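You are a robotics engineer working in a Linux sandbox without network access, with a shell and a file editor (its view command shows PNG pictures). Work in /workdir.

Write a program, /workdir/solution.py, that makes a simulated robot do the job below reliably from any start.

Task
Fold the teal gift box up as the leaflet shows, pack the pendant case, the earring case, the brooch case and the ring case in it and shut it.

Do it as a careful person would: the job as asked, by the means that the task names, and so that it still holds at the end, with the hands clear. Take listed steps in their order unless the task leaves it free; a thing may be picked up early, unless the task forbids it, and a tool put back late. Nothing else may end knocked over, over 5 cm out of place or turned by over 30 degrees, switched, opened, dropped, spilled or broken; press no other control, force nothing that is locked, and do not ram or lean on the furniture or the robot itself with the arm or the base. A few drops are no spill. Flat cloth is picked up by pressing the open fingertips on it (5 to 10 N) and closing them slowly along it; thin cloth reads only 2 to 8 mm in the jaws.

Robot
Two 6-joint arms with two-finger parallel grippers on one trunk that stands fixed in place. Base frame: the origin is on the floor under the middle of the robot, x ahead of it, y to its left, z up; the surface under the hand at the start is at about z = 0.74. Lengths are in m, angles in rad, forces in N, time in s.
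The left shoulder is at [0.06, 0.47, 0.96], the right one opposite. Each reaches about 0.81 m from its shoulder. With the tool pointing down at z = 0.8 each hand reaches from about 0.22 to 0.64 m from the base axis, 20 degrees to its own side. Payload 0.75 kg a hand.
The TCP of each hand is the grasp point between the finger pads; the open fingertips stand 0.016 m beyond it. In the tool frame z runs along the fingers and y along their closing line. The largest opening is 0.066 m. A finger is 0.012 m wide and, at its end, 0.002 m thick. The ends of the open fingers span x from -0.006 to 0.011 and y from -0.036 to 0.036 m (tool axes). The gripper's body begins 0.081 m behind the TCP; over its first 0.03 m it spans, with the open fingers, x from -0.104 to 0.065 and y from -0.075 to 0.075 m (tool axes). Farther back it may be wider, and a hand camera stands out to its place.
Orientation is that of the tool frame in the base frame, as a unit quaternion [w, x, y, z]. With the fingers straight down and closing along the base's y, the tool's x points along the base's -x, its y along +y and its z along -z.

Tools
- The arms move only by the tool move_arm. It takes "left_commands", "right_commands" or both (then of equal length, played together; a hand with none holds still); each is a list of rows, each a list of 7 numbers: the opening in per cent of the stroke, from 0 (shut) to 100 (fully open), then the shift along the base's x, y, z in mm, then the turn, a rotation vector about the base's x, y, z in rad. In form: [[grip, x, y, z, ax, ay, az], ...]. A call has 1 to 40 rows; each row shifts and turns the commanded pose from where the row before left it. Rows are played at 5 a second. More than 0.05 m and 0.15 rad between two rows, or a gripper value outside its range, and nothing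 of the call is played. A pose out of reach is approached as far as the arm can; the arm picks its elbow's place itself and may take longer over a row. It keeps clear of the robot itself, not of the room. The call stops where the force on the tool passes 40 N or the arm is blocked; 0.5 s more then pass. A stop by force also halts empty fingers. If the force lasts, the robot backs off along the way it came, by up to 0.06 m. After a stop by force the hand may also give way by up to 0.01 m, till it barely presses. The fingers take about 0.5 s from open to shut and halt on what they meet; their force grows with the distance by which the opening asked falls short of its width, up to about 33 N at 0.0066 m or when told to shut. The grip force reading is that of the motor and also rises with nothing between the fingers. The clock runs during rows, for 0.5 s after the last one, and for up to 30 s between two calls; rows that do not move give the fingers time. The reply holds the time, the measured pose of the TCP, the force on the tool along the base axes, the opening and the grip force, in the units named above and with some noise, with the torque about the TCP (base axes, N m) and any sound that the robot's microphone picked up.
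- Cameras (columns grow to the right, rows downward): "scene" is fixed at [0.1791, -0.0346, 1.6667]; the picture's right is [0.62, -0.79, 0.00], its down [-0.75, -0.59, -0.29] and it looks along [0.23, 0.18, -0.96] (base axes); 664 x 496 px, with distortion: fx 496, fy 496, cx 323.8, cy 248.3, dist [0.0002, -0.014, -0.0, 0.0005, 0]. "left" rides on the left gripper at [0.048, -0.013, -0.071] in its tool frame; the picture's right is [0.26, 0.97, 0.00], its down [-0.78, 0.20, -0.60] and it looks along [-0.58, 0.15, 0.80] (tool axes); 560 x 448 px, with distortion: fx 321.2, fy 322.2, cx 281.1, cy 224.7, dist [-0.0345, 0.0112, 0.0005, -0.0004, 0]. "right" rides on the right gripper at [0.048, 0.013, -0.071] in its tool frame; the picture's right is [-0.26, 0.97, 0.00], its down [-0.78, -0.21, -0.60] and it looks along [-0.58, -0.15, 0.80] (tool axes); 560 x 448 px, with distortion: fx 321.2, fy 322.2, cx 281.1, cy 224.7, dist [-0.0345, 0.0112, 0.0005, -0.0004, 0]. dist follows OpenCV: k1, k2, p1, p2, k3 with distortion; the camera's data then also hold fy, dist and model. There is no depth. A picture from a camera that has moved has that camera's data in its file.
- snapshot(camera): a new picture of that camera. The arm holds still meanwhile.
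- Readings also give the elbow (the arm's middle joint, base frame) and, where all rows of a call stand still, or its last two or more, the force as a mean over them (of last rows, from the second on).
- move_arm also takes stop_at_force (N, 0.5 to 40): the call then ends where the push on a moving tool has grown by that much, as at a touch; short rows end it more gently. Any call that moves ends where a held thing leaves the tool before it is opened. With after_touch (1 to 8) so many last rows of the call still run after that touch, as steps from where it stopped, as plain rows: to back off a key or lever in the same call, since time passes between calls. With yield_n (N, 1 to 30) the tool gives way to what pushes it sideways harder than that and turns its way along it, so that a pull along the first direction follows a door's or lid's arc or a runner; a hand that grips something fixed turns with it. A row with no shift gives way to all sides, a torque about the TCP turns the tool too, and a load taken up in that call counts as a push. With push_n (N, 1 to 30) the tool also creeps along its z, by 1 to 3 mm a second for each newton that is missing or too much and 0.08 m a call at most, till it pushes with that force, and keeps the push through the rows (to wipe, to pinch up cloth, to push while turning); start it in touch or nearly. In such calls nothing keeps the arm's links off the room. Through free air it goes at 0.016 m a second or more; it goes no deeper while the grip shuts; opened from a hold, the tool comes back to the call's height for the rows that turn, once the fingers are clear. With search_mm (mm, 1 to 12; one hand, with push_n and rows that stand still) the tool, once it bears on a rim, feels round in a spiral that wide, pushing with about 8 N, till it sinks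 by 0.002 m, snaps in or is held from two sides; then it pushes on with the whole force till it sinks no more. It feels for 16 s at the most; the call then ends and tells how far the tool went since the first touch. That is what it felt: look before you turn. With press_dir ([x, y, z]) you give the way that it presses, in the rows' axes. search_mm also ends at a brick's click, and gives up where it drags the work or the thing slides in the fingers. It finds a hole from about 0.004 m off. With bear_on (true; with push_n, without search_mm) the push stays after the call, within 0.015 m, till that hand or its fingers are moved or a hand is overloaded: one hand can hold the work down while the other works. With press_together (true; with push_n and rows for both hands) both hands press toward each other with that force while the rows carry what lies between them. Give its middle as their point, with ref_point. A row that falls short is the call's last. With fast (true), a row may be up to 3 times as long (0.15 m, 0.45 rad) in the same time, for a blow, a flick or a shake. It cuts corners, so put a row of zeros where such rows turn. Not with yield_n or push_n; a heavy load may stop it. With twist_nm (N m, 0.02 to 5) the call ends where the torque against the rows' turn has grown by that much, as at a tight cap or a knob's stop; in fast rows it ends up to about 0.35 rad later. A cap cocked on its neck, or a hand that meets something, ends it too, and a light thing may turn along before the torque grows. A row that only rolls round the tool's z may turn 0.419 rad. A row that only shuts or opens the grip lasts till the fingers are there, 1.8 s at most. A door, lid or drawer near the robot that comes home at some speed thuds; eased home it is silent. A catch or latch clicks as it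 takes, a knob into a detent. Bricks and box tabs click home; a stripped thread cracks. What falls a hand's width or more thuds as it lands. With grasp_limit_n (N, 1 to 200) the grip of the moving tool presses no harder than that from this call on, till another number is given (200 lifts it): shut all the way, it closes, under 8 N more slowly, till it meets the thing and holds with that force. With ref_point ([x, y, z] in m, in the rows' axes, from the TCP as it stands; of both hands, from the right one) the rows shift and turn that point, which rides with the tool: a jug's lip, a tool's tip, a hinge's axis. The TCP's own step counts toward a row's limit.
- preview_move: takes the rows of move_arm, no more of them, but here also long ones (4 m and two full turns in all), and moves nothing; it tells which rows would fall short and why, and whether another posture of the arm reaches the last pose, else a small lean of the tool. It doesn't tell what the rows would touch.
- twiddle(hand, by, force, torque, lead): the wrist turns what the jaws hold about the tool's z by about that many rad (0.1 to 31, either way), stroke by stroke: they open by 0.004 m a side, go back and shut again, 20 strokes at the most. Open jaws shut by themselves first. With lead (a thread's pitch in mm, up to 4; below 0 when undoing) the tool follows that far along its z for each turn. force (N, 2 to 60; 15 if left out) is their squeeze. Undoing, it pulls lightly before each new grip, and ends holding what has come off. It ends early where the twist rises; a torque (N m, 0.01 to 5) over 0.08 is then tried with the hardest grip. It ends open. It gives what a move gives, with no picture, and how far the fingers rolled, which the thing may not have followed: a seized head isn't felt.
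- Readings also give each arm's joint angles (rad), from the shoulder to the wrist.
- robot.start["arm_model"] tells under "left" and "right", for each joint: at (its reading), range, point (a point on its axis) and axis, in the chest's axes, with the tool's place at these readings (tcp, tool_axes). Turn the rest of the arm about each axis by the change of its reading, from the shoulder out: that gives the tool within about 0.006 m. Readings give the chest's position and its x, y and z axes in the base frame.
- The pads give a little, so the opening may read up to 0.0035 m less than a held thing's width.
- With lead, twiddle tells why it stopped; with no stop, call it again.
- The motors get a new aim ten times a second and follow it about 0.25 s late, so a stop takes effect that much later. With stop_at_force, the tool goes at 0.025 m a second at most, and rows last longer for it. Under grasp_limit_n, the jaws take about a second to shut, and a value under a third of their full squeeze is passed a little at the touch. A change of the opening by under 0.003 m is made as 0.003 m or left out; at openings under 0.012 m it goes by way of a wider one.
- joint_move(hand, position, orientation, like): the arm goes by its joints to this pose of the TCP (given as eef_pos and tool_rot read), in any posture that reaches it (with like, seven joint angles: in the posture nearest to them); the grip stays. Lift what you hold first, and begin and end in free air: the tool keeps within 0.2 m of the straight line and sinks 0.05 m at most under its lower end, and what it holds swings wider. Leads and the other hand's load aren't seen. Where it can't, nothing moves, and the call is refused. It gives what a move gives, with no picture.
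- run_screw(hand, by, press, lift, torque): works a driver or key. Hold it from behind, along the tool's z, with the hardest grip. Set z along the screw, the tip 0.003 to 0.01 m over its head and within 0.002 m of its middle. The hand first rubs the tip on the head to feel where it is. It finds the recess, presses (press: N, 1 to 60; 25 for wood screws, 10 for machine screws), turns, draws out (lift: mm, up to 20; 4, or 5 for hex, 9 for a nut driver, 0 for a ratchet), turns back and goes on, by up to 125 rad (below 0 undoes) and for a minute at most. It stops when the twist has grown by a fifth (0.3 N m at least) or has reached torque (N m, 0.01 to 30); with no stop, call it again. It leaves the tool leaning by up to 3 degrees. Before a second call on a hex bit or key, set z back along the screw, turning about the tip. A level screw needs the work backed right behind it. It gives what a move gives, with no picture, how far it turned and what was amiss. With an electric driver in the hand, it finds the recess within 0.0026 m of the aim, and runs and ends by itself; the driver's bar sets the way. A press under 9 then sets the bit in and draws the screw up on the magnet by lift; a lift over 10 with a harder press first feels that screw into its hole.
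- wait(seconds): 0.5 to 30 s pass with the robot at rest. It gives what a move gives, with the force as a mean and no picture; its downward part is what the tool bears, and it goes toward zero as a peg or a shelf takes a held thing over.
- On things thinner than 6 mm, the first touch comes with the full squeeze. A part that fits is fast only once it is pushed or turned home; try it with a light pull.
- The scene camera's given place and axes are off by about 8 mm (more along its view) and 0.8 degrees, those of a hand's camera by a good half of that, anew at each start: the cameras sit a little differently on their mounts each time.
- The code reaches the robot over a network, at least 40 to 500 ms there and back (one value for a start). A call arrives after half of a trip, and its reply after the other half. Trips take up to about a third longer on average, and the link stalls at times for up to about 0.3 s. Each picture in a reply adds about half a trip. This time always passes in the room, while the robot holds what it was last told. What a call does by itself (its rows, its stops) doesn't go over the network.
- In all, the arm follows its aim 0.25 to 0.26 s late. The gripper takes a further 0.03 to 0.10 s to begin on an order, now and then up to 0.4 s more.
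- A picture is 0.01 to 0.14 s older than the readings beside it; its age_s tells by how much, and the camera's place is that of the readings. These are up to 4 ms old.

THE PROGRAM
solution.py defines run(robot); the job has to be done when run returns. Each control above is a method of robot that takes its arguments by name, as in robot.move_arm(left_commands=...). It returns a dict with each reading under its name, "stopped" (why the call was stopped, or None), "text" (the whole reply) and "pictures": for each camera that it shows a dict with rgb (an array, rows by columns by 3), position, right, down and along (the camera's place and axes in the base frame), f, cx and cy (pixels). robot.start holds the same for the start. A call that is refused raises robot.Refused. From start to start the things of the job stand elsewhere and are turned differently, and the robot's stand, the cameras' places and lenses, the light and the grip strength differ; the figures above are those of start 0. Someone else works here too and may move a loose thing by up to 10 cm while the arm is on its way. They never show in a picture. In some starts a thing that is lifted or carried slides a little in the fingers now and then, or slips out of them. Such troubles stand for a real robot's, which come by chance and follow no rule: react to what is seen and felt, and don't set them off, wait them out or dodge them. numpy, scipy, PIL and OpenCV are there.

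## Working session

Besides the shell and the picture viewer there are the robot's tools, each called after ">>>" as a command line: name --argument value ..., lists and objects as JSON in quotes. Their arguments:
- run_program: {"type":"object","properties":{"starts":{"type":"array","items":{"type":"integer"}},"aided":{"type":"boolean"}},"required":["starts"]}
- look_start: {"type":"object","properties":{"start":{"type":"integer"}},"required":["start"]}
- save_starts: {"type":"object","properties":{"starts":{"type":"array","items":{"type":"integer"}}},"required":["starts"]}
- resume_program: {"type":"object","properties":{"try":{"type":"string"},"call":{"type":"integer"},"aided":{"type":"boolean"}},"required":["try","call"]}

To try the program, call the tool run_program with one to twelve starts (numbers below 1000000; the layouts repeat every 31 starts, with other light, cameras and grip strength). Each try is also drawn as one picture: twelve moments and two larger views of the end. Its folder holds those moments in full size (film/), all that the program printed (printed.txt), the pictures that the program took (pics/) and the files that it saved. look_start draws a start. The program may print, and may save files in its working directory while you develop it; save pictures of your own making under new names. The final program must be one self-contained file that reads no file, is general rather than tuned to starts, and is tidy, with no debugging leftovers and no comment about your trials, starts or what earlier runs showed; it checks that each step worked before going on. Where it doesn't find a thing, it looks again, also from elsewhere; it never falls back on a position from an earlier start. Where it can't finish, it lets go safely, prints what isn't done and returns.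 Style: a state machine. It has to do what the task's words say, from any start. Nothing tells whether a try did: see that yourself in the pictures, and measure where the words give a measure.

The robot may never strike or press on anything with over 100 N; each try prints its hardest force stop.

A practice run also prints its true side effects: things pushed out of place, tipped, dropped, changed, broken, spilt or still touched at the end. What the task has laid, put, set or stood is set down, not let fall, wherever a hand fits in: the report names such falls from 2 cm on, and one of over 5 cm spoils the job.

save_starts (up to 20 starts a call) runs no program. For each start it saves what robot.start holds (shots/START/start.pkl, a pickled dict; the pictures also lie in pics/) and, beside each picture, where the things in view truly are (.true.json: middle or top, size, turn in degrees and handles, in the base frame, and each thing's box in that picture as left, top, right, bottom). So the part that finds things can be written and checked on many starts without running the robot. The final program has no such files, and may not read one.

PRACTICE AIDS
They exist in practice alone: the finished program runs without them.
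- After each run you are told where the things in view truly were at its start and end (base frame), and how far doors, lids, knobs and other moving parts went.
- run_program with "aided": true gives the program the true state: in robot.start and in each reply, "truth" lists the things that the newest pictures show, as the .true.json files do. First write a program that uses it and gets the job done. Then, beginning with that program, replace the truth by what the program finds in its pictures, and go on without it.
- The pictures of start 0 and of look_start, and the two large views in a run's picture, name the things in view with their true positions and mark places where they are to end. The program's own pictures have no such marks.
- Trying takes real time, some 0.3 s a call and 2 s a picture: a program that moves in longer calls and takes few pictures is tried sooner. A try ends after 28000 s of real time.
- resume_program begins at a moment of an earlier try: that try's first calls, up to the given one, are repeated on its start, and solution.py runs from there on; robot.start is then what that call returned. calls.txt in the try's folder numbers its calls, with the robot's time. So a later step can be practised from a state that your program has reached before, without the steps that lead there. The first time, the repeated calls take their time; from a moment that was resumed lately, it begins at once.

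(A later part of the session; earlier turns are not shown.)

```bash
cd /workdir; cat src/g_steps.py
```

```text
# ---------------------------------------------------------------- folding

HOLD = 15.0                                # how hard the other hand bears on the blank, in N
# How hard a lifting hand bears down, pinches, and pushes toward the hinge, in N.
LIFT_PRESS, LIFT_SQUEEZE, LIFT_THRUST = 22.0, 10.0, 6.0
PITCHES = degrees(0, -15, 15, -30, 30, cost=0.006)
DWELL = 4.0                                # how long a crease is kept bent for it to take its set, in s
CREASED = 30 * DEG                         # the inner wall's crease has been broken if it rests at more than this
# For each kind of panel: how far it is bent, and the least angle at which it has to rest afterwards.
BENDS = {"side": (149, 75), "ear": (152, 72), "front": (80, 25), "wing": (163, 86), "flap": (112, 42), "back": (91, 18)}


def set_after(angle):
    """The angle that a crease springs back to after it was bent this far."""
    return 0.6 * angle - 4 * DEG


def holding(strokes, xs, ys, z=3, wall=None):
    """The holds on a grid of spots (in mm) that stay clear of the card while these strokes fold it."""
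    return holds_on(product(xs, ys, [z]), [key.angles for key in strokes[0].keys], wall) if strokes else []


def holding_sides(strokes, angles):
    """Such holds on the side walls, which an arm reaches from farther off than the floor."""
    holds, leans = [], degrees(0) if is_latched(angles) else degrees(0, 10, best=-10)
    for wall in standing_walls(angles)[:2] if strokes else ():
        card = np.concatenate([card_points(key.angles, set(PANELS) - {wall}) for key in strokes[0].keys])
        clamps = choices(partial(clamp_keys, wall), angles, [wall], u=millimetres(0, -25, 25, -49, 49), lean=leans,
                         pitch=degrees(0, -22, 22, -42, 42, cost=0.001), flip=FLIPS)
        holds += [hold for hold in clamps if clearance(hold.poses[0], hold.keys[0].opening, card, card) > 4 * MM]
    return holds


def expect(belief, **angles):
    for name, angle in angles.items():
        belief.guess(name, angle, 8 * DEG)


def lifting(crease, angles):
    flat = [name for name in PANELS if angles.get(name, 0.0) < 7 * DEG]
    shift = 35 if kind_of(crease) == "side" else 15
    strokes = choices(partial(lift_keys, crease), angles, flat, u=millimetres(0, -shift, shift),
                      pitch=degrees(0, -15, 15, -30, 30, cost=0.01), flip=FLIPS)
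    return Task(f"lift the {crease}", [crease], strokes, [], lift)


def level(rig, side, stroke):
    """Rock the standing hand till its weight is just passing to the outer finger. Returns the keys with that tilt."""
    hand, flip = rig.hands[side], stroke.make.args[-1]
    tilt, step, bore = 0.0, 1.2 * DEG, set()
    while step > 0.4 * DEG and abs(tilt) < 5 * DEG:
        rig.bear(side, LIFT_PRESS)
        finger = INNER if flip * rig.pose(side)[:3, 0] @ hand.torque > 0.05 else OUTER
        bore.add(finger)
        step /= len(bore)
        tilt += finger * step
        keys = stroke.make(rig.belief.angles(), tilt - 0.15 * DEG)
        follow(rig, side, pushing(keys[2:3], hand.push), 0.025)
    return keys


def lift(rig, plan):
    side, hand, crease = plan.side, rig.hands[plan.side], plan.task.creases[0]
    make_way(rig, side, rig.belief.box() @ plan.stroke.poses[0])
    keys = reach_for(rig, side, plan.stroke)
    follow(rig, side, keys[1:2])
    rig.settle(side)
    follow(rig, side, keys[2:3] + pushing(keys[2:3], -0.8 * LIFT_PRESS * EZ), 0.025)
    keys = level(rig, side, plan.stroke)
    rig.bear(side, LIFT_PRESS)
    follow(rig, side, pushing(keys[3:4], hand.push), 0.025)
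    if rig.grip(side, 0.0, grasp_limit_n=LIFT_SQUEEZE) > keys[3].opening - 0.012:
        push = np.clip(hand.push[2], -LIFT_PRESS - 6, -LIFT_PRESS + 1) * EZ - LIFT_THRUST * fold_frame(crease, {})[:3, 0]
        follow(rig, side, pushing(shut_on(keys[3:-2]), push), 0.03)
    rig.grip(side, hand.width + 3.5 * MM, grasp_limit_n=200)
    follow(rig, side, keys[-2:], 0.04)
    rig.belief.disturb(6 * MM)
    expect(rig.belief, **{crease: 15 * DEG})


def sweeping(creases, angles):
    crease, kind = creases[0], kind_of(creases[0])
    shift, away = 30 if kind in ("side", "front") else 15, np.sign(PANELS[crease].axis[1])
    strokes = choices(partial(sweep_keys, creases, BENDS[kind][0] * DEG), angles, creases,
                      u=millimetres(0, -shift, shift), lean=degrees(22, 32, best=28), pitch=PITCHES, flip=FLIPS)
    spots = {"side": (away * np.array([58, 25]), (0, -42, 42, -85, 85)), "front": ((0, -40, 40), (0, 40)),
             "wing": (away * np.array([50, 10]), (150, 180, 210)), "flap": ((0, -30, 30), (120, 140))}[kind]
    holds = holding(strokes, *spots) + (holding_sides(strokes, angles) if kind == "front" else [])
    return Task(f"fold the {crease} up", list(creases[::2]), strokes, [holds], sweep)


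def sweep(rig, plan):
    side, crease = plan.side, plan.task.creases[0]
    press(rig, OTHER[side], plan.holds[0], HOLD)
    keys = reach_for(rig, side, plan.stroke)
    rest = set_after(keys[-1].angles[crease])
    follow(rig, side, [keys[1]._replace(pose=shifted(keys[1].pose, 5 * MM * EZ))])
    rig.settle(side)
    follow_held(rig, side, keys[1:], 0.04)
    rig.wait(DWELL)
    follow_held(rig, side, pushing([key for key in keys[:1:-1] if key.angles[crease] > rest - 15 * DEG], NO_PUSH), 0.06)
    rig.back_off(side, 0.045)
    unpress(rig, OTHER[side])
    expect(rig.belief, **{crease: rest})
    for name in borne_by([crease]):
        rig.belief.loosen(name, 5 * DEG)


def twisting(ear, angles):
    strokes = choices(partial(ear_keys, ear, BENDS["ear"][0] * DEG), angles, [ear, PANELS[ear].parent],
                      pitch=degrees(0, -15, 15), flip=FLIPS)
    holds = holding(strokes, (0, -62, 62), (-135, -88, 0, 88, 130)) + holding_sides(strokes, angles)
    return Task(f"fold the {ear} in", [ear], strokes, [holds], partial(bend, 12.0, HOLD, DWELL))


def righting(wall, angles):
    strokes = choices(partial(wall_keys, wall), angles, [wall], u=millimetres(0, -20, 20),
                      pitch=degrees(0, -25, 25, -45, 45), flip=FLIPS)
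    return Task(f"stand the {wall} upright", [wall], strokes, [], partial(bend, 18.0, 0.0, DWELL))


def crimping(angles):
    strokes = choices(crimp_keys, angles, ROLL, u=millimetres(0, -30, 30), pitch=PITCHES, flip=FLIPS)
    return Task("crease the inner wall", ["inner", "front"], strokes, [], partial(bend, 200.0, 0.0, DWELL))


def raising(angles):
    wings = ["left wing", "right wing"]
    strokes = choices(back_keys, angles, wings, wing=dict.fromkeys(wings, 0.0), along=millimetres(155, 170, best=170),
                      lean=degrees(0, 15), share={0.3: 0.05, 0.5: 0.0}, flip=FLIPS)
    holds = holding(strokes, (0, -55, 55), RIM[1:2], RIM[2], "front")
    for hold in holds:                         # held by its front rim alone, the box may tip
        hold.cost += 0.2
    holds += holding(strokes, (0, -45, 45), [-28]) + holding_sides(strokes, angles)
    return Task("raise the back wall", ["back", "lid"], strokes, [holds], partial(bend, 8.0, 25.0, 0.5))


def bend(squeeze, force, dwell, rig, plan):
    """Take a panel by its faces, carry it through the stroke and back to where its crease will rest, and let go."""
    side, crease = plan.side, plan.task.creases[0]
    if plan.holds:
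        press(rig, OTHER[side], plan.holds[0], force)
    else:
        make_way(rig, side, rig.belief.box() @ plan.stroke.poses[0])
    keys = reach_for(rig, side, plan.stroke)
    turning = np.argmax([key.angles[crease] for key in keys]) + 1
    follow(rig, side, keys[:2])
    if rig.grip(side, 0.0, grasp_limit_n=squeeze) > 7 * MM:
        raise Trouble(f"the fingers did not close on the {crease}")
    follow(rig, side, shut_on(keys[2:turning]), 0.06)
    rig.wait(dwell)
    follow(rig, side, shut_on(keys[turning:]), 0.08)
    rig.grip(side, keys[0].opening, grasp_limit_n=200)
    rig.back_off(side, 0.04)
    if plan.holds:
        unpress(rig, OTHER[side])
    rig.belief.disturb(3 * MM)
    expect(rig.belief, **{name: keys[-1].angles[name] for name in plan.task.creases})


def rolling(angles):
    ears = ["left front ear", "right front ear"]
    strokes = choices(roll_keys, angles, [*ROLL, *ears], u=millimetres(0, -15, 15, -30, 30, -45, 45, cost=0.002),
                      lean=degrees(32, best=32), pitch=PITCHES, flip=FLIPS)
    on_top = holds_on(product((-68, 68), [-60], [46.5]), [strokes[0].keys[-1].angles], "front") if strokes else []
    holds = holding(strokes, (0, -25, 25), [48]) + holding_sides(strokes, angles)
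    return Task("fold the inner wall down", ["front", "inner"], strokes, [holds, on_top], roll)


def roll(rig, plan):
    """Roll the front over its ears, pinch it and latch it; if it does not latch, let it unroll gently."""
    side, other, belief = plan.side, OTHER[plan.side], rig.belief
    press(rig, other, plan.holds[0], 18.0)
    keys = reach_for(rig, side, plan.stroke)
    follow_held(rig, side, keys[1:7], 0.04)
    follow_held(rig, side, keys[7:], 0.012)
    if pinch(rig, side) and latch(rig, side, plan.holds[1]):
        rig.grip(side, FORK)
        rig.back_off(side, 0.05)
        belief.lock_front()
    else:
        if not rig.holder:
            press(rig, other, plan.holds[0], 18.0, look=False)
        follow(rig, side, pushing(keys[::-1], NO_PUSH), 0.06)
        expect(belief, front=46 * DEG, top=18 * DEG, inner=56 * DEG)
    unpress(rig, other)
    belief.disturb(5 * MM)


def pinch(rig, side):
    """Squeeze the rolled wall flat; each time the fingers ease off they sink to a better hold.

    Returns whether they have come to the width of both walls and an ear.
    """
    width = rig.grip(side, 0.0)
    for _ in range(4):
        rig.grip(side, width + 5 * MM)
        width = rig.grip(side, 0.0)
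        if width < 10 * MM:
            break
    return 7 * MM < width < 10 * MM


def latch(rig, side, hold):
    """The other hand presses on the wall top while this one pinches by fits. Returns whether the tabs clicked home."""
    other, rig.sounds = OTHER[side], ""
    expect(rig.belief, front=SQUARE, top=58 * DEG, inner=122 * DEG)
    unpress(rig, other)
    press(rig, other, hold, 24.0, look=False)
    for force in (24, 24, 27, 27, 30, 30, 30):
        rig.bear(other, force)
        rig.grip(side, 13 * MM)
        rig.grip(side, 0.0)
        if rig.sounds.count("click") >= 2:
            return True
    unpress(rig, other)
    return False


def step_for(crease, angles):
    """What has to be done next to a crease, as a maker of that task; None if it is folded."""
    kind, angle = kind_of(crease), angles[crease]
    creases = ROLL if kind == "front" else (crease,)
    raised = sum(angles[name] for name in creases)
    if kind == "front" and angles["inner"] > CREASED and raised > 65 * DEG:
        return None if is_latched(angles) else partial(rolling, angles)
    if angle >= BENDS[kind][1] * DEG:
        return partial(crimping, angles) if kind == "front" else None
    if kind == "side" and any(angles[ear] > 30 * DEG for ear in borne_by([crease])[1:]):
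        return None if is_latched(angles) else partial(righting, crease, angles)
    if kind == "ear":
        return partial(twisting, crease, angles)
    if kind == "back":
        return partial(raising, angles)
    return partial(lifting, creases[-1], angles) if raised < 6 * DEG else partial(sweeping, creases, angles)


FOLDS = [("left side", "right side"), ("left front ear", "right front ear", "left back ear", "right back ear"),
         ("front",), ("left wing", "right wing", "flap"), ("back",)]


def folding_steps(angles):
    """The steps that are open in the first stage of the folding that is not done."""
    for stage in FOLDS:
        steps = [step for step in (step_for(crease, angles) for crease in stage) if step]
        if steps:
            return steps
    return []


# ---------------------------------------------------------------- packing

AHEAD = np.array([0.4, -0.12])             # where to look for a case first when none has been seen


def spot_cases(rig, picture, names, reach=0.14, least=0.8, near=None):
    """Look for cases near a point, or where they were last seen, and note where they are. Returns those found.

    A case that is right where it is expected need only show with the least score.
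    """
    belief, room, found = rig.belief, rig.room, []
    for name in names:
        last = place_of(belief.box() @ belief.packed[name]) if name in belief.packed else room.cases.get(name)
        expected = last if near is None else near
        place, score = find_case(belief, picture, name, *((AHEAD, 0.36) if expected is None else (expected, reach)))
        moved = np.linalg.norm(place[:2] - expected[:2]) if score and expected is not None else np.inf
        if score > np.interp(moved, (0.006, 0.025), (least, 0.88)):
            period = SQUARE if CASES[name][0] == CASES[name][1] else np.pi
            place[2] -= 0 if last is None else period * np.round((place[2] - last[2]) / period)
            in_box = inverse(belief.box()) @ placed(place)
            belief.packed.pop(name, None)
            if lies_inside(name, in_box):
                belief.packed[name] = in_box
            else:
                room.cases[name] = place
            found.append(name)
        elif score > 0.3:
            room.hints[name].append((score, place))
    room.measure()
    return found


def locate(rig, name):
    """Find a case: from above for a first try, else with the hands' cameras at one likely spot after another."""
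    room, visited = rig.room, []
    loose = [other for other in CASES if other not in rig.belief.packed]
    room.hints.clear()
    if name in spot_cases(rig, overlook(rig), loose) and not rig.tried[f"pack the {name}"]:
        return
    for _ in range(8):
        hints = [place for _, place in sorted(room.hints[name], key=lambda hint: -hint[0])[:2]]
        spots = [room.cases.get(name), *hints, *room.cases.values(), AHEAD, rig.belief["place"],
                 *(AHEAD + 0.15 * radial(angle)[:2] for angle in np.arange(4) * SQUARE)]
        near = max((spot[:2] for spot in spots if spot is not None),
                   key=lambda spot: min([0.03] + [np.linalg.norm(spot - other) for other in visited]))
        visited.append(near)
        for picture in islice(views_of(rig, np.r_[near, TABLE_Z + CASE_TOP], ("right", "left"), (0, 25)), 2):
            spot_cases(rig, picture, [other for other in loose if other not in (name, *room.cases)])
            if spot_cases(rig, picture, [name], 0.2, 0.66, near):
                return
    raise Trouble(f"the {name} is not to be seen")


class Transfer(Stroke):
    """One way to pack a case: how the fingers come down round it, how they hold it, and where it goes."""

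    def __init__(self, pick, grasp, slot, *how):
        super().__init__(partial(setting_keys, slot, grasp), *how)
        self.pick, self.grasp, self.slot = pick, grasp, slot


def free_slots(name, packed):
    """The frames for a case in the free quarters of the box: near its middle, but clear of these points."""
    half, slots = CASES[name], []
    shifts = np.array(list(product((0, 4, 8, 12, 16), (0, 2, 4)))) * MM
    for quarter in product((-1, 1), repeat=2):
        spots = INSIDE_MIDDLE + quarter * (shifts + (half[0] + 7 * MM, 23.5 * MM))
        gaps = (abs(packed[:, :2] - spots[:, None]) - half).max(axis=2)
        beside = np.where(packed[:, 1] * quarter[1] > 0.01, gaps, np.inf).min(axis=1, initial=0.014)
        gaps = gaps.min(axis=1, initial=7 * MM)
        merit = np.where(abs(spots[:, 0]) + half[0] < INSIDE[0] - 7 * MM, gaps + beside - 0.2 * shifts.sum(axis=1), -1)
        if gaps[merit.argmax()] > 2 * MM:
            slots += [frame(turn(yaw * EZ), (*spots[merit.argmax()], 0))
                      for yaw in np.arange(0, 4, 1 if half[0] == half[1] else 2) * SQUARE]
    return slots


def packing(rig, name):
    belief, angles, case = rig.belief, rig.belief.angles(), placed(rig.room.cases[name])
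    packed = np.reshape([case_points(other, at) for other, at in belief.packed.items()], (-1, 3))
    in_box, slots = np.r_[card_points(angles, CREASES), packed], free_slots(name, packed)
    around = np.concatenate([carry(belief.box(), in_box)] + [
        case_points(other, placed(at)) for other, at in rig.room.cases.items() if other not in (name, *belief.packed)])
    strokes = []
    pitches, skews = degrees(0, -15, 15, -28, 28, -40, 40), degrees(0, -22, 22, cost=0.01)
    for axis, pitch, skew, flip in product((0, 1), pitches, skews, FLIPS):
        grasp = grasp_key(name, axis, pitch, flip)
        needed = grasp.opening / np.cos(skew) + 0.015 * abs(np.tan(skew))
        pick = Key(frame(turn(skew * EZ)) @ grasp.pose, min(needed + 7 * MM, STROKE))
        pose = case @ pick.pose
        sides = [side for side in SIDES if rig.hands[side].chain.room(rig.solve(side, pose)) > 0.1]
        if (sides and needed < STROKE and rig.room.hand_fits(hand_corners(pose, 0)[:8 * len(PALM)])
                and clearance(pose, pick.opening, around, around) > 0):
            strokes += [Transfer(pick, grasp, slot, angles, pitches[pitch] + skews[skew], sides) for slot in slots
                        if clearance(slot @ grasp.pose, grasp.opening, in_box, in_box) > -0.5 * MM]
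    return Task(f"pack the {name}", [], strokes, [], partial(pack, name))


def pack(name, rig, plan):
    side, belief, before = plan.side, rig.belief, rig.room.cases[name]
    pick, grasp = plan.stroke.pick, plan.stroke.grasp

    def over_case(height):
        return rig.within_reach(side, shifted(placed(rig.room.cases[name]) @ pick.pose, height * EZ))

    park(rig, OTHER[side])
    rig.travel(side, over_case(0.06), STROKE)
    if not spot_cases(rig, rig.picture(side), [name], 0.02, 0.42) or abs(rig.room.cases[name][2] - before[2]) > 0.3:
        raise Trouble(f"the {name} has moved")
    rig.move(side, Key(over_case(0.022), pick.opening))
    rig.settle(side)
    rig.move(side, over_case(0), speed=0.04)
    if rig.pose(side)[2, 3] > rig.aim(side)[2, 3] + 7 * MM:
        rig.move(side, over_case(0.04))
        raise Trouble(f"the fingers came down on the {name}")
    if abs(rig.grip(side, 0.0) - grasp.opening + 7.5 * MM) > 4.5 * MM:
        raise Trouble(f"the fingers missed the {name}")
    try:
        keys, belief.loaded = shut_on(plan.stroke.keys), side
        rig.travel(side, rig.within_reach(side, belief.box() @ keys[0].pose), margin=0.018)
        confirm(rig, side)
        follow(rig, side, keys[:1])
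        rig.settle(side)
        follow(rig, side, keys[1:] + [keys[-1]._replace(push=-3 * EZ)], 0.04)
    except Trouble:
        if rig.hands[side].width > grasp.opening / 2:
            rig.travel(side, over_case(0), margin=0.018)
        raise
    finally:
        belief.loaded = None
    rig.move(side, Key(rig.aim(side), 0.0))
    rig.grip(side, grasp.opening)
    follow(rig, side, plan.stroke.keys[::-1])
    belief.packed[name] = plan.stroke.slot
    check_packed(rig, side, list(CASES)[::-1] if len(belief.packed) == len(CASES) else [name])


def check_packed(rig, side, names):
    """See these cases in the box; one that does not show there counts as loose again."""
    belief = rig.belief
    while names:
        name = names[0]
        for picture in views_of(rig, (belief.box() @ belief.packed[name])[:3, 3], (side, OTHER[side]), (0, 25)):
            found = spot_cases(rig, picture, names, 0.03, 0.55) if take_in(belief, picture) is not None else []
            names = [other for other in names if other not in found]
            if name in found:
                break
        else:
            del belief.packed[names.pop(0)]


# ---------------------------------------------------------------- shutting

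def shutting(angles):
    strokes = choices(lid_keys, angles, COVER, u=millimetres(0), lean=degrees(28, best=28), pitch=PITCHES, flip=FLIPS)
    fronts = choices(front_keys, angles, PANELS, u=millimetres(0), lean=degrees(38, 46, best=40), pitch=PITCHES,
                     flip=FLIPS)
    passing = np.concatenate([card_points({**angles, "back": SQUARE, "lid": lid * DEG}, ["flap"]) for lid in (35, 42, 50)])
    spare = [clearance(hold.poses[0], 0.0, passing, passing) for hold in fronts]
    for hold, room in zip(fronts, spare):
        hold.cost += 25 * max(0, 8 * MM - room)
    fronts = [hold for hold, room in zip(fronts, spare) if room > 0]
    return Task("shut the lid", ["lid", "back", "flap"], strokes, [fronts], shut)


class LidHand:
    """The hand that has carried the lid over, up to this key, and now bears on it."""

    def __init__(self, rig, side, key, flip):
        self.rig, self.side, self.key, self.box = rig, side, key, rig.belief.box()
        self.finger, self.start = TIP + INNER * flip * key.opening / 2 * EY, key.angles["lid"]

    def felt(self):
        """The lid's angle, by where the finger on it has got to."""
        hinge = inverse(self.box @ fold_frame("lid", self.key.angles))
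        now, meant = (carry(hinge @ pose, self.finger) for pose in (self.rig.pose(self.side), self.box @ self.key.pose))
        return self.key.angles["lid"] + np.arctan2(now[1], now[0]) - np.arctan2(meant[1], meant[0])

    def at(self, angle, down, forward):
        """Its key, in the base frame, for the lid at this angle and these forces on it."""
        key = lowered(self.key, angle + self.key.angles["lid"] - self.start, np.array([0, -forward, -down]))
        return Key(self.box @ key.pose, key.opening, self.box[:3, :3] @ key.push)


def shut(rig, plan):
    """One hand brings the lid over; the other holds the box meanwhile, then folds the flap in behind the front wall.

    The first hand leaves by the way it came, so that a lid which springs open again is let up gently.
    """
    belief, side, front, hold = rig.belief, plan.side, OTHER[plan.side], plan.holds[0]
    press(rig, front, hold, 22.0)
    keys = plan.stroke.make(belief.angles())[:-1]
    rig.travel(side, belief.box() @ keys[0].pose, keys[0].opening)
    follow(rig, side, keys[1:-2])
    follow(rig, front, [Key(shifted(hold.poses[0], np.array(way) * MM), 0.0) for way in (0, (0, -8, 8), (0, -40, 35))])
    follow(rig, side, keys[-2:], 0.04)
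    hand = LidHand(rig, side, keys[-1], plan.stroke.make.args[-1])
    rig.lid_pressed = any(tuck(rig, hand, hold) for _ in range(3))
    if rig.lid_pressed:
        expect(belief, back=88 * DEG, lid=93 * DEG, flap=87 * DEG)
        rig.lid_pressed = not rig.move(side, hand.at(88 * DEG, 12, 3), hand.at(93 * DEG, 15, 3), speed=0.02)
    else:
        expect(belief, **SPRUNG)
    off = hand.box[:3, :3] @ (0, 0.003, 0.008)
    rig.move(side, rig.aim(side), shifted(rig.aim(side), off), speed=0.02)
    rig.move(side, *[shifted(hand.box @ key.pose, off) for key in keys[:-7:-1]], speed=0.06)
    rig.back_off(side, 0.04)
    belief.disturb(4 * MM)


def tuck(rig, hand, hold):
    """Fold the flap in and press the lid down behind the fingers. Returns whether the lid came; if not, it is let up."""
    belief, front = rig.belief, OTHER[hand.side]
    for name, angle, spread in (("back", SQUARE, 1), ("lid", hand.felt(), 3), ("flap", belief.angle("flap"), 4),
                                ("left back ear", SQUARE, 1), ("right back ear", SQUARE, 1)):
        belief.guess(name, angle, spread * DEG)
    belief.disturb(4 * MM)
    take_in(belief, rig.picture(front), searches=[(0.0, 0.0)])
    angles = belief.angles()
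    back, lid, flap = (angles[name] for name in COVER)
    hand.start, bias = lid, lid - hand.felt()

    def on_flap(lid_angle, flap_angle):
        return tuck_keys([(back, lid_angle, flap_angle)], *hold.make.args, angles)[0]

    def together(key, angle, down):
        rig.move_both({front: on_box(rig, [key]), hand.side: [hand.at(angle, down, key.push[1])]}, 0.025)

    key, out = on_flap(lid, flap), panel_frames(np.eye(4), angles)["flap"][:3, :3] @ -EZ
    follow(rig, front, [Key(shifted(key.pose, way), 0.0) for way in (0.012 * out - 0.02 * EY, 0.006 * out)], 0.06)
    rig.settle(front)
    for i, stage in enumerate(np.linspace((lid, flap), (lid + 3 * DEG, 115 * DEG), 6)):
        key = on_flap(*stage)
        together(key, *((lid, 4) if i < 2 else (lid - 1.5 * DEG, 0)))
    drop = carry(key.pose, TIP)[2] - 48 * MM
    key = key._replace(pose=shifted(key.pose, (0, -0.15 * drop, -drop)), push=key.push - 1.5 * EZ)
    together(key, lid + 0.4 * DEG * drop / MM - 2 * DEG, 0)
    for force in (6, 10, 14):
        together(key, 80 * DEG, force)
        if hand.felt() + bias > 73 * DEG:
            break
    came = hand.felt() + bias > 70 * DEG
    if not came:
        together(key, lid - 4 * DEG, 0)
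    together(Key(shifted(key.pose, (0, -0.014, 0.003)), 0.0), *((81 * DEG, 8) if came else (lid, 0)))
    follow(rig, front, [Key(shifted(key.pose, (0, -0.05, 0.035)), 0.0)])
    return came


def seating(angles):
    spots = [carry(panel_frames(np.eye(4), angles)["lid"], (x * MM, 0.205, 0)) / MM for x in (0, -30, 30)]
    return Task("press the lid home", ["lid", "back", "flap"], holds_on(spots, [angles]), [], seat)


def seat(rig, plan):
    """Press on a lid whose flap is in, and follow it down."""
    key = plan.stroke.keys[0]
    press(rig, plan.side, plan.stroke, 5.0)
    follow(rig, plan.side, [Key(shifted(key.pose, (0.044 - carry(key.pose, TIP)[2]) * EZ), 0.0, -10 * EZ)], 0.02)
    rig.lid_pressed = True
    unpress(rig, plan.side)
    expect(rig.belief, lid=93 * DEG)
```

```bash
cd /workdir; grep -n -i -A40 "pack the pendant" runs/088_start69/log.txt | cut -c1-260 | head -70; cat t81.py; cat t88.py
```

```text
361:557 PLAN 0s pack the pendant case right 0.07 [] []  
362-559  case r pend 1.00 [ 422.1 -136.8  131.8] ([0.408, -0.14, 0.752], 131.0, 0)
363-565   grip  r [303 -22  13] miss [1.  3.  1.3] F [0 0 4] w 51.1 | T 298 145 741 y-63 t0 
364-567  look r ok 36/38 B 306 144 y-62.3   | T 298 145 741 y-63 t0  
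365-568   f [] r [ 34 -25  58] miss [ 0.2 -3.5 -3.3] F [ 1 -1  0] w 51.1 | T 298 145 741 y-63 t0 
366-572   f [] r [ 37 -26   8] miss [ 2.9 -4.7 -3.6] F [ 5 -3 10] w 51.1 | T 290 138 741 y-67 t0 
367-574   grip  r [ 37 -26   5] miss [ 3.4 -5.2 -6.7] F [ 2 -1  4] w 60.1 | T 290 135 741 y-67 t0 
368-575   f [] r [ 34 -23  58] miss [-0.  -2.  -3.1] F [ 1  0 -2] w 60.1 | T 290 134 741 y-67 t0 
369-577  look r ok 147/175 B 297 135 y-66.6   | T 290 134 741 y-67 t0  
370-577  case r pend 0.62 [276.8  86.1 113.2] ([0.27, 0.086, 0.751], 113.0, 0)
371-580  look l ok 97/102 B 296 135 y-66.6   | T 290 134 741 y-67 t0  
372-580  case l pend 1.00 [276.7  86.1 113.6] ([0.27, 0.086, 0.751], 113.0, 0)
373-580 == choose edge=205 t=1337 cpu=168 wall=08:10:36
374-582  look s ok 197/277 B 296 135 y-66.7   | T 290 134 741 y-67 t0  
375-582  case s earr 0.90 [377.  -68.1 120.6] ([0.371, -0.069, 0.752], 121.0, 0)
376-582  case s broo 1.00 [ 363.1 -183.1  125.5] ([0.357, -0.182, 0.752], 124.0, 0)
377-582  case s ring 0.99 [ 313.1 -116.5  134.7] ([0.308, -0.117, 0.752], 135.0, 0)
378-582 PLAN 0s pack the earring case left 0.29 [] []  
379-584  case l earr 0.96 [377.2 -69.1 120.8] ([0.371, -0.069, 0.752], 121.0, 0)
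380-590   grip  l [220  -5  13] miss [-0.2  1.6  1.4] F [-4  0  5] w 34.7 | T 290 134 741 y-67 t0 
381-592  look l FAIL 7/7 B 296 135 y-66.7   | T 290 134 741 y-67 t0  
382-594  look l ok 25/30 B 295 136 y-65.8   | T 290 134 741 y-67 t0  
383-596   f [] l [30 26 62] miss [-0.7  1.4  1.1] F [ 5  2 -2] w 34.7 | T 290 134 741 y-67 t0 
384-599   f [] l [30 26 12] miss [-0.7  0.6  0.5] F [ 0  2 12] w 34.7 | T 290 134 741 y-67 t0 
385-601   grip  l [30 26 12] miss [-0.6  0.6  0.4] F [-1 -1  0] w 41.7 | T 290 134 741 y-67 t0 
386-602   f [] l [30 24 62] miss [-0.7 -0.8  0.3] F [ 0  0 -3] w 41.7 | T 290 134 741 y-67 t0 
387-604  look l ok 69/88 B 296 136 y-66.1   | T 290 134 741 y-67 t0  
388-604  case l earr 1.00 [330.7 121.1 114.4] ([0.324, 0.119, 0.751], 115.0, 0)
389-604 == choose edge=205 t=1374 cpu=170 wall=08:11:07
390-606  look s ok 194/277 B 296 136 y-66.2   | T 290 134 741 y-67 t0  
391-606  case s broo 1.00 [ 363.4 -182.2  125.4] ([0.358, -0.183, 0.752], 124.0, 0)
392-606  case s ring 0.99 [ 313.1 -115.6  135.9] ([0.308, -0.117, 0.752], 135.0, 0)
393-606 PLAN 2s pack the brooch case right 0.10 [] [] 7 [311.4  90.6   3.8]
394-607  look s ok 196/276 B 296 136 y-66.3   | T 290 134 741 y-67 t0  
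395-607 PLAN 2s pack the brooch case right 0.10 [] [] 7 [311.4  90.6   3.7]
396-609  look l ok 127/150 B 297 133 y-66.8   | T 290 134 741 y-67 t0  
397-611   f [] l [86  0 23] miss [-0.2  0.   1.5] F [1 0 1] w 29.6 | T 290 134 741 y-67 t0 
398-612   grip 15 l [85 -1 20] miss [-1.1 -1.3 -1.6] F [5 2 7] w 2.0 | T 290 135 742 y-67 t0 
399-614   grip 200 l [74 79 22] miss [ 0.6  1.4 -0.1] F [1 0 0] w 30.0 | T 306 92 741 y4 t0 
400-617  look l ok 154/184 B 312 92 y3.8   | T 306 92 741 y4 t0  
401-617 == choose edge=205 t=1406 cpu=177 wall=08:11:44
import sys,pickle,numpy as np
for run in sys.argv[1:]:
    C=pickle.load(open('runs/'+run+'/calls.pkl','rb')); T={}; last={}
    for n,name,kw,rep in C:
        t=rep.get('truth'); t=t['things'] if isinstance(t,dict) else t or []
        now={x['name']:x for x in t}
        if 'teal gift box' not in now: continue
        b=now['teal gift box']; a=np.radians(b['yaw']); R=np.array([[np.cos(a),np.sin(a)],[-np.sin(a),np.cos(a)]])
        for k,x in now.items():
            if k.endswith(' case'):
                p=R@(np.array(x['centre'][:2])-b['centre'][:2])*1000
                if abs(p[0])<90 and abs(p[1])<70 and x['centre'][2]<0.76:
                    if k not in last or np.linalg.norm(p-last[k])>3:
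                        print(run,n,k,p.round(0),round((x['yaw']-b['yaw'])%180),round(x['centre'][2]*1000)); last[k]=p
from ck import *
for f in sys.argv[1:]:
    job=load(f); rig=job.rig; ang=rig.belief.angles(); task=folding_steps(ang)[0](); box=rig.belief.box()[None]
    print(f,task.name,(rig.belief['place']*(1000,1000,1/DEG)).round(),'side',round(ang['left side']/DEG),round(ang['left front ear']/DEG),len(task.strokes),len(task.holds[0]),best_plan(rig,task,box).score)
    for side in SIDES:
        e=[s.ease(rig,side,box)[0] for s in task.strokes]; h=np.array([s.ease(rig,OTHER[side],box)[0] for s in task.holds[0]])
        balls=np.array([np.concatenate(x.balls) for x in task.holds[0]]); W=np.array([x.wrists[-1:] for x in task.holds[0]])
        for s,v in zip(task.strokes,e):
            if np.isfinite(v):
                c=crowding(s,SPANS[0],balls); x=arms_cross(**{side:carry(box[0],s.wrists),OTHER[side]:carry(box[0],W)}).any(axis=1)
                print('  ',side,np.round(s.make.args[1:],2),'%.2f'%v,'holds reach',np.isfinite(h).sum(),'uncrowded',np.isfinite(h-c).sum(),'uncrossed',(np.isfinite(h-c)&~x).sum())
```

```bash
cd /workdir; cat src/e_strokes.py | sed -n 1,75p; grep -n -A16 "def grasp_key" src/e_strokes.py; grep -n -A12 "def setting_keys" src/e_strokes.py; grep -n -A8 "def lies_inside\|def case_points\|def is_down" src/*.py; grep -n "INSIDE" src/*.py
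```

```text
# ---------------------------------------------------------------- strokes
# A fold frame is a crease's own: x out along the unfolded panel, y toward its inner face, z along the hinge.
# A hand in it leans outward by `lean` and along the hinge by `pitch`; `flip` turns it half round.

LENGTH = {"side": 40.1 * MM, "wing": 32.2 * MM, "flap": 31.5 * MM, "inner": 39.4 * MM, "front": 41.6 * MM,
          "lid": 124.8 * MM}
SWEEP_FORCE = {"side": 6.5, "wing": 7.0, "flap": 7.5, "front": 5.0}      # what a crease takes at the finger, in N
ROLL = ("front", "top", "inner")
COVER = ("back", "lid", "flap")
SQUARE = np.pi / 2
FORK = 0.03                                # the opening at which one finger works alone
OUTER, INNER = 1, -1


def kind_of(crease):
    return crease.split()[-1]


def length_of(crease):
    return LENGTH[kind_of(crease)]


def fold_frame(crease, angles):
    panel = PANELS[crease]
    own = frame(np.c_[np.cross(EZ, panel.axis), EZ, panel.axis], panel.pivot)
    return panel_frames(np.eye(4), angles)[panel.parent] @ own


def edge_at(length, angle, u):
    """Where the back of a panel ends, in its fold frame."""
    return length * radial(angle) + CARD / 2 * radial(angle - SQUARE) + u * EZ


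def fork(point, opening, finger, lean, pitch, flip):
    """A pose that closes across the hinge, with the outer or the inner fingertip at a point."""
    across = np.array([np.cos(lean), -np.sin(lean), 0])
    along = -np.cos(pitch) * np.array([np.sin(lean), np.cos(lean), 0]) - np.sin(pitch) * EZ
    pose = tool_pose(point, along, flip * across, TIP + flip * finger * opening / 2 * EY)
    return shifted(pose, 5 * MM * abs(pose[1, 0]) * EY)


def behind(hinge, angle, length, overlap, u, opening, finger, lean, pitch, flip):
    """A pose in which one finger touches the back of a panel, reaching this far over its edge."""
    way = max(angle, SQUARE)
    point = hinge + edge_at(length, angle, u) - overlap * radial(way)
    pose = fork((point[0], max(point[1], 3 * MM), point[2]), opening, finger, lean, pitch, flip)
    spots, out = carry(pose, finger_points(flip * finger, opening)) - hinge, radial(way - SQUARE)
    past_edge = (length - spots @ radial(angle)) / max(out @ radial(angle), 1e-6)
    past_back = (spots @ radial(angle + SQUARE) + CARD / 2) / max(-out @ radial(angle + SQUARE), 1e-6)
    return shifted(pose, np.minimum(past_edge, past_back).max() * out)


def coming_to(keys, aside, height=0.025):
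    """The keys, after two more that come down beside the first and then close in on it."""
    first = keys[0]._replace(pose=shifted(keys[0].pose, aside), push=NO_PUSH)
    return [first._replace(pose=shifted(first.pose, -height * first.pose[:3, 2])), first] + keys


def lift_keys(crease, u, pitch, flip, angles, tilt=0.0, end=50 * DEG):
    """One finger stands on the blank, the other takes a flat panel by its edge; tilting the hand raises the edge."""
    length, base, spare = length_of(crease), fold_frame(crease, angles), 6.5 * MM
    stand = np.array([-min(0.02, STROKE - length - spare), CARD / 2, u])

    def key(angle, spare=0.0, height=0.0):
        reach = edge_at(length, angle, u) - stand
        width = min(np.linalg.norm(reach) + spare, STROKE)
        pose = fork(stand + height * EY, width, INNER, -np.arctan2(reach[1], reach[0]) - tilt, pitch, flip)
        return Key(base @ pose, width, angles={**angles, crease: angle})

    return ([key(0, spare, height * MM) for height in (30, 7, 0)] + [key(angle) for angle in np.linspace(0, end, 7)]
            + [key(end, STROKE, height * MM) for height in (4, 30)])


254:def grasp_key(name, axis, pitch, flip):
255-    """The open fingers round a case, in its frame, closing along one of its axes."""
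256-    across = flip * np.eye(3)[axis]
257-    along = turn(pitch * across) @ -EZ
258-    tip = (CASE_FOOT + 10 * MM) * EZ + along * (3.5 * MM - 5 * MM * abs(np.sin(pitch))) / np.cos(pitch)
259-    return Key(tool_pose(tip, along, across), 2 * CASES[name][axis] + 6 * MM)
260-
261-
262-def setting_keys(slot, grasp, angles):
263-    """The fingers bring a case down onto its place in the box."""
264-    return [Key(shifted(slot @ grasp.pose, height * EZ), grasp.opening, angles=angles) for height in (0.05, 0.025, 0.0)]
262:def setting_keys(slot, grasp, angles):
263-    """The fingers bring a case down onto its place in the box."""
264-    return [Key(shifted(slot @ grasp.pose, height * EZ), grasp.opening, angles=angles) for height in (0.05, 0.025, 0.0)]
src/a_geom.py:258:def is_down(angles):
src/a_geom.py-259-    """Whether the lid is so far down that its flap is behind the front wall."""
src/a_geom.py-260-    return angles["back"] > 80 * DEG and angles["back"] + angles["lid"] > 168 * DEG
src/a_geom.py-261-
src/a_geom.py-262-
src/a_geom.py-263-def panel_frames(floor, angles):
src/a_geom.py-264-    """For each panel, the motion from the flat blank to where it is now."""
src/a_geom.py-265-    frames = {"floor": floor}
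src/a_geom.py-266-    for name in CREASES:
--
src/a_geom.py:347:def case_points(name, pose):
src/a_geom.py-348-    """Points all over the top and the foot of a case that has this frame."""
src/a_geom.py-349-    shares = np.linspace(-1, 1, 9)
src/a_geom.py-350-    return carry(pose, [(*(CASES[name] * (x, y)), z) for x, y, z in product(shares, shares, (CASE_FOOT, CASE_TOP))])
src/a_geom.py-351-
src/a_geom.py-352-
src/a_geom.py:353:def lies_inside(name, pose):
src/a_geom.py-354-    """Whether a case with this frame in the box frame is within the box's walls."""
src/a_geom.py-355-    return (abs(case_points(name, pose)[:, :2] - INSIDE_MIDDLE) < INSIDE + 8 * MM).all()
src/a_geom.py:343:INSIDE = np.array([75, 54]) * MM           # half the space that the shut lid's wings and flap leave free
src/a_geom.py:344:INSIDE_MIDDLE = np.array([0, 1.6]) * MM
src/a_geom.py:355:    return (abs(case_points(name, pose)[:, :2] - INSIDE_MIDDLE) < INSIDE + 8 * MM).all()
src/g_steps.py:319:        spots = INSIDE_MIDDLE + quarter * (shifts + (half[0] + 7 * MM, 23.5 * MM))
src/g_steps.py:323:        merit = np.where(abs(spots[:, 0]) + half[0] < INSIDE[0] - 7 * MM, gaps + beside - 0.2 * shifts.sum(axis=1), -1)
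```

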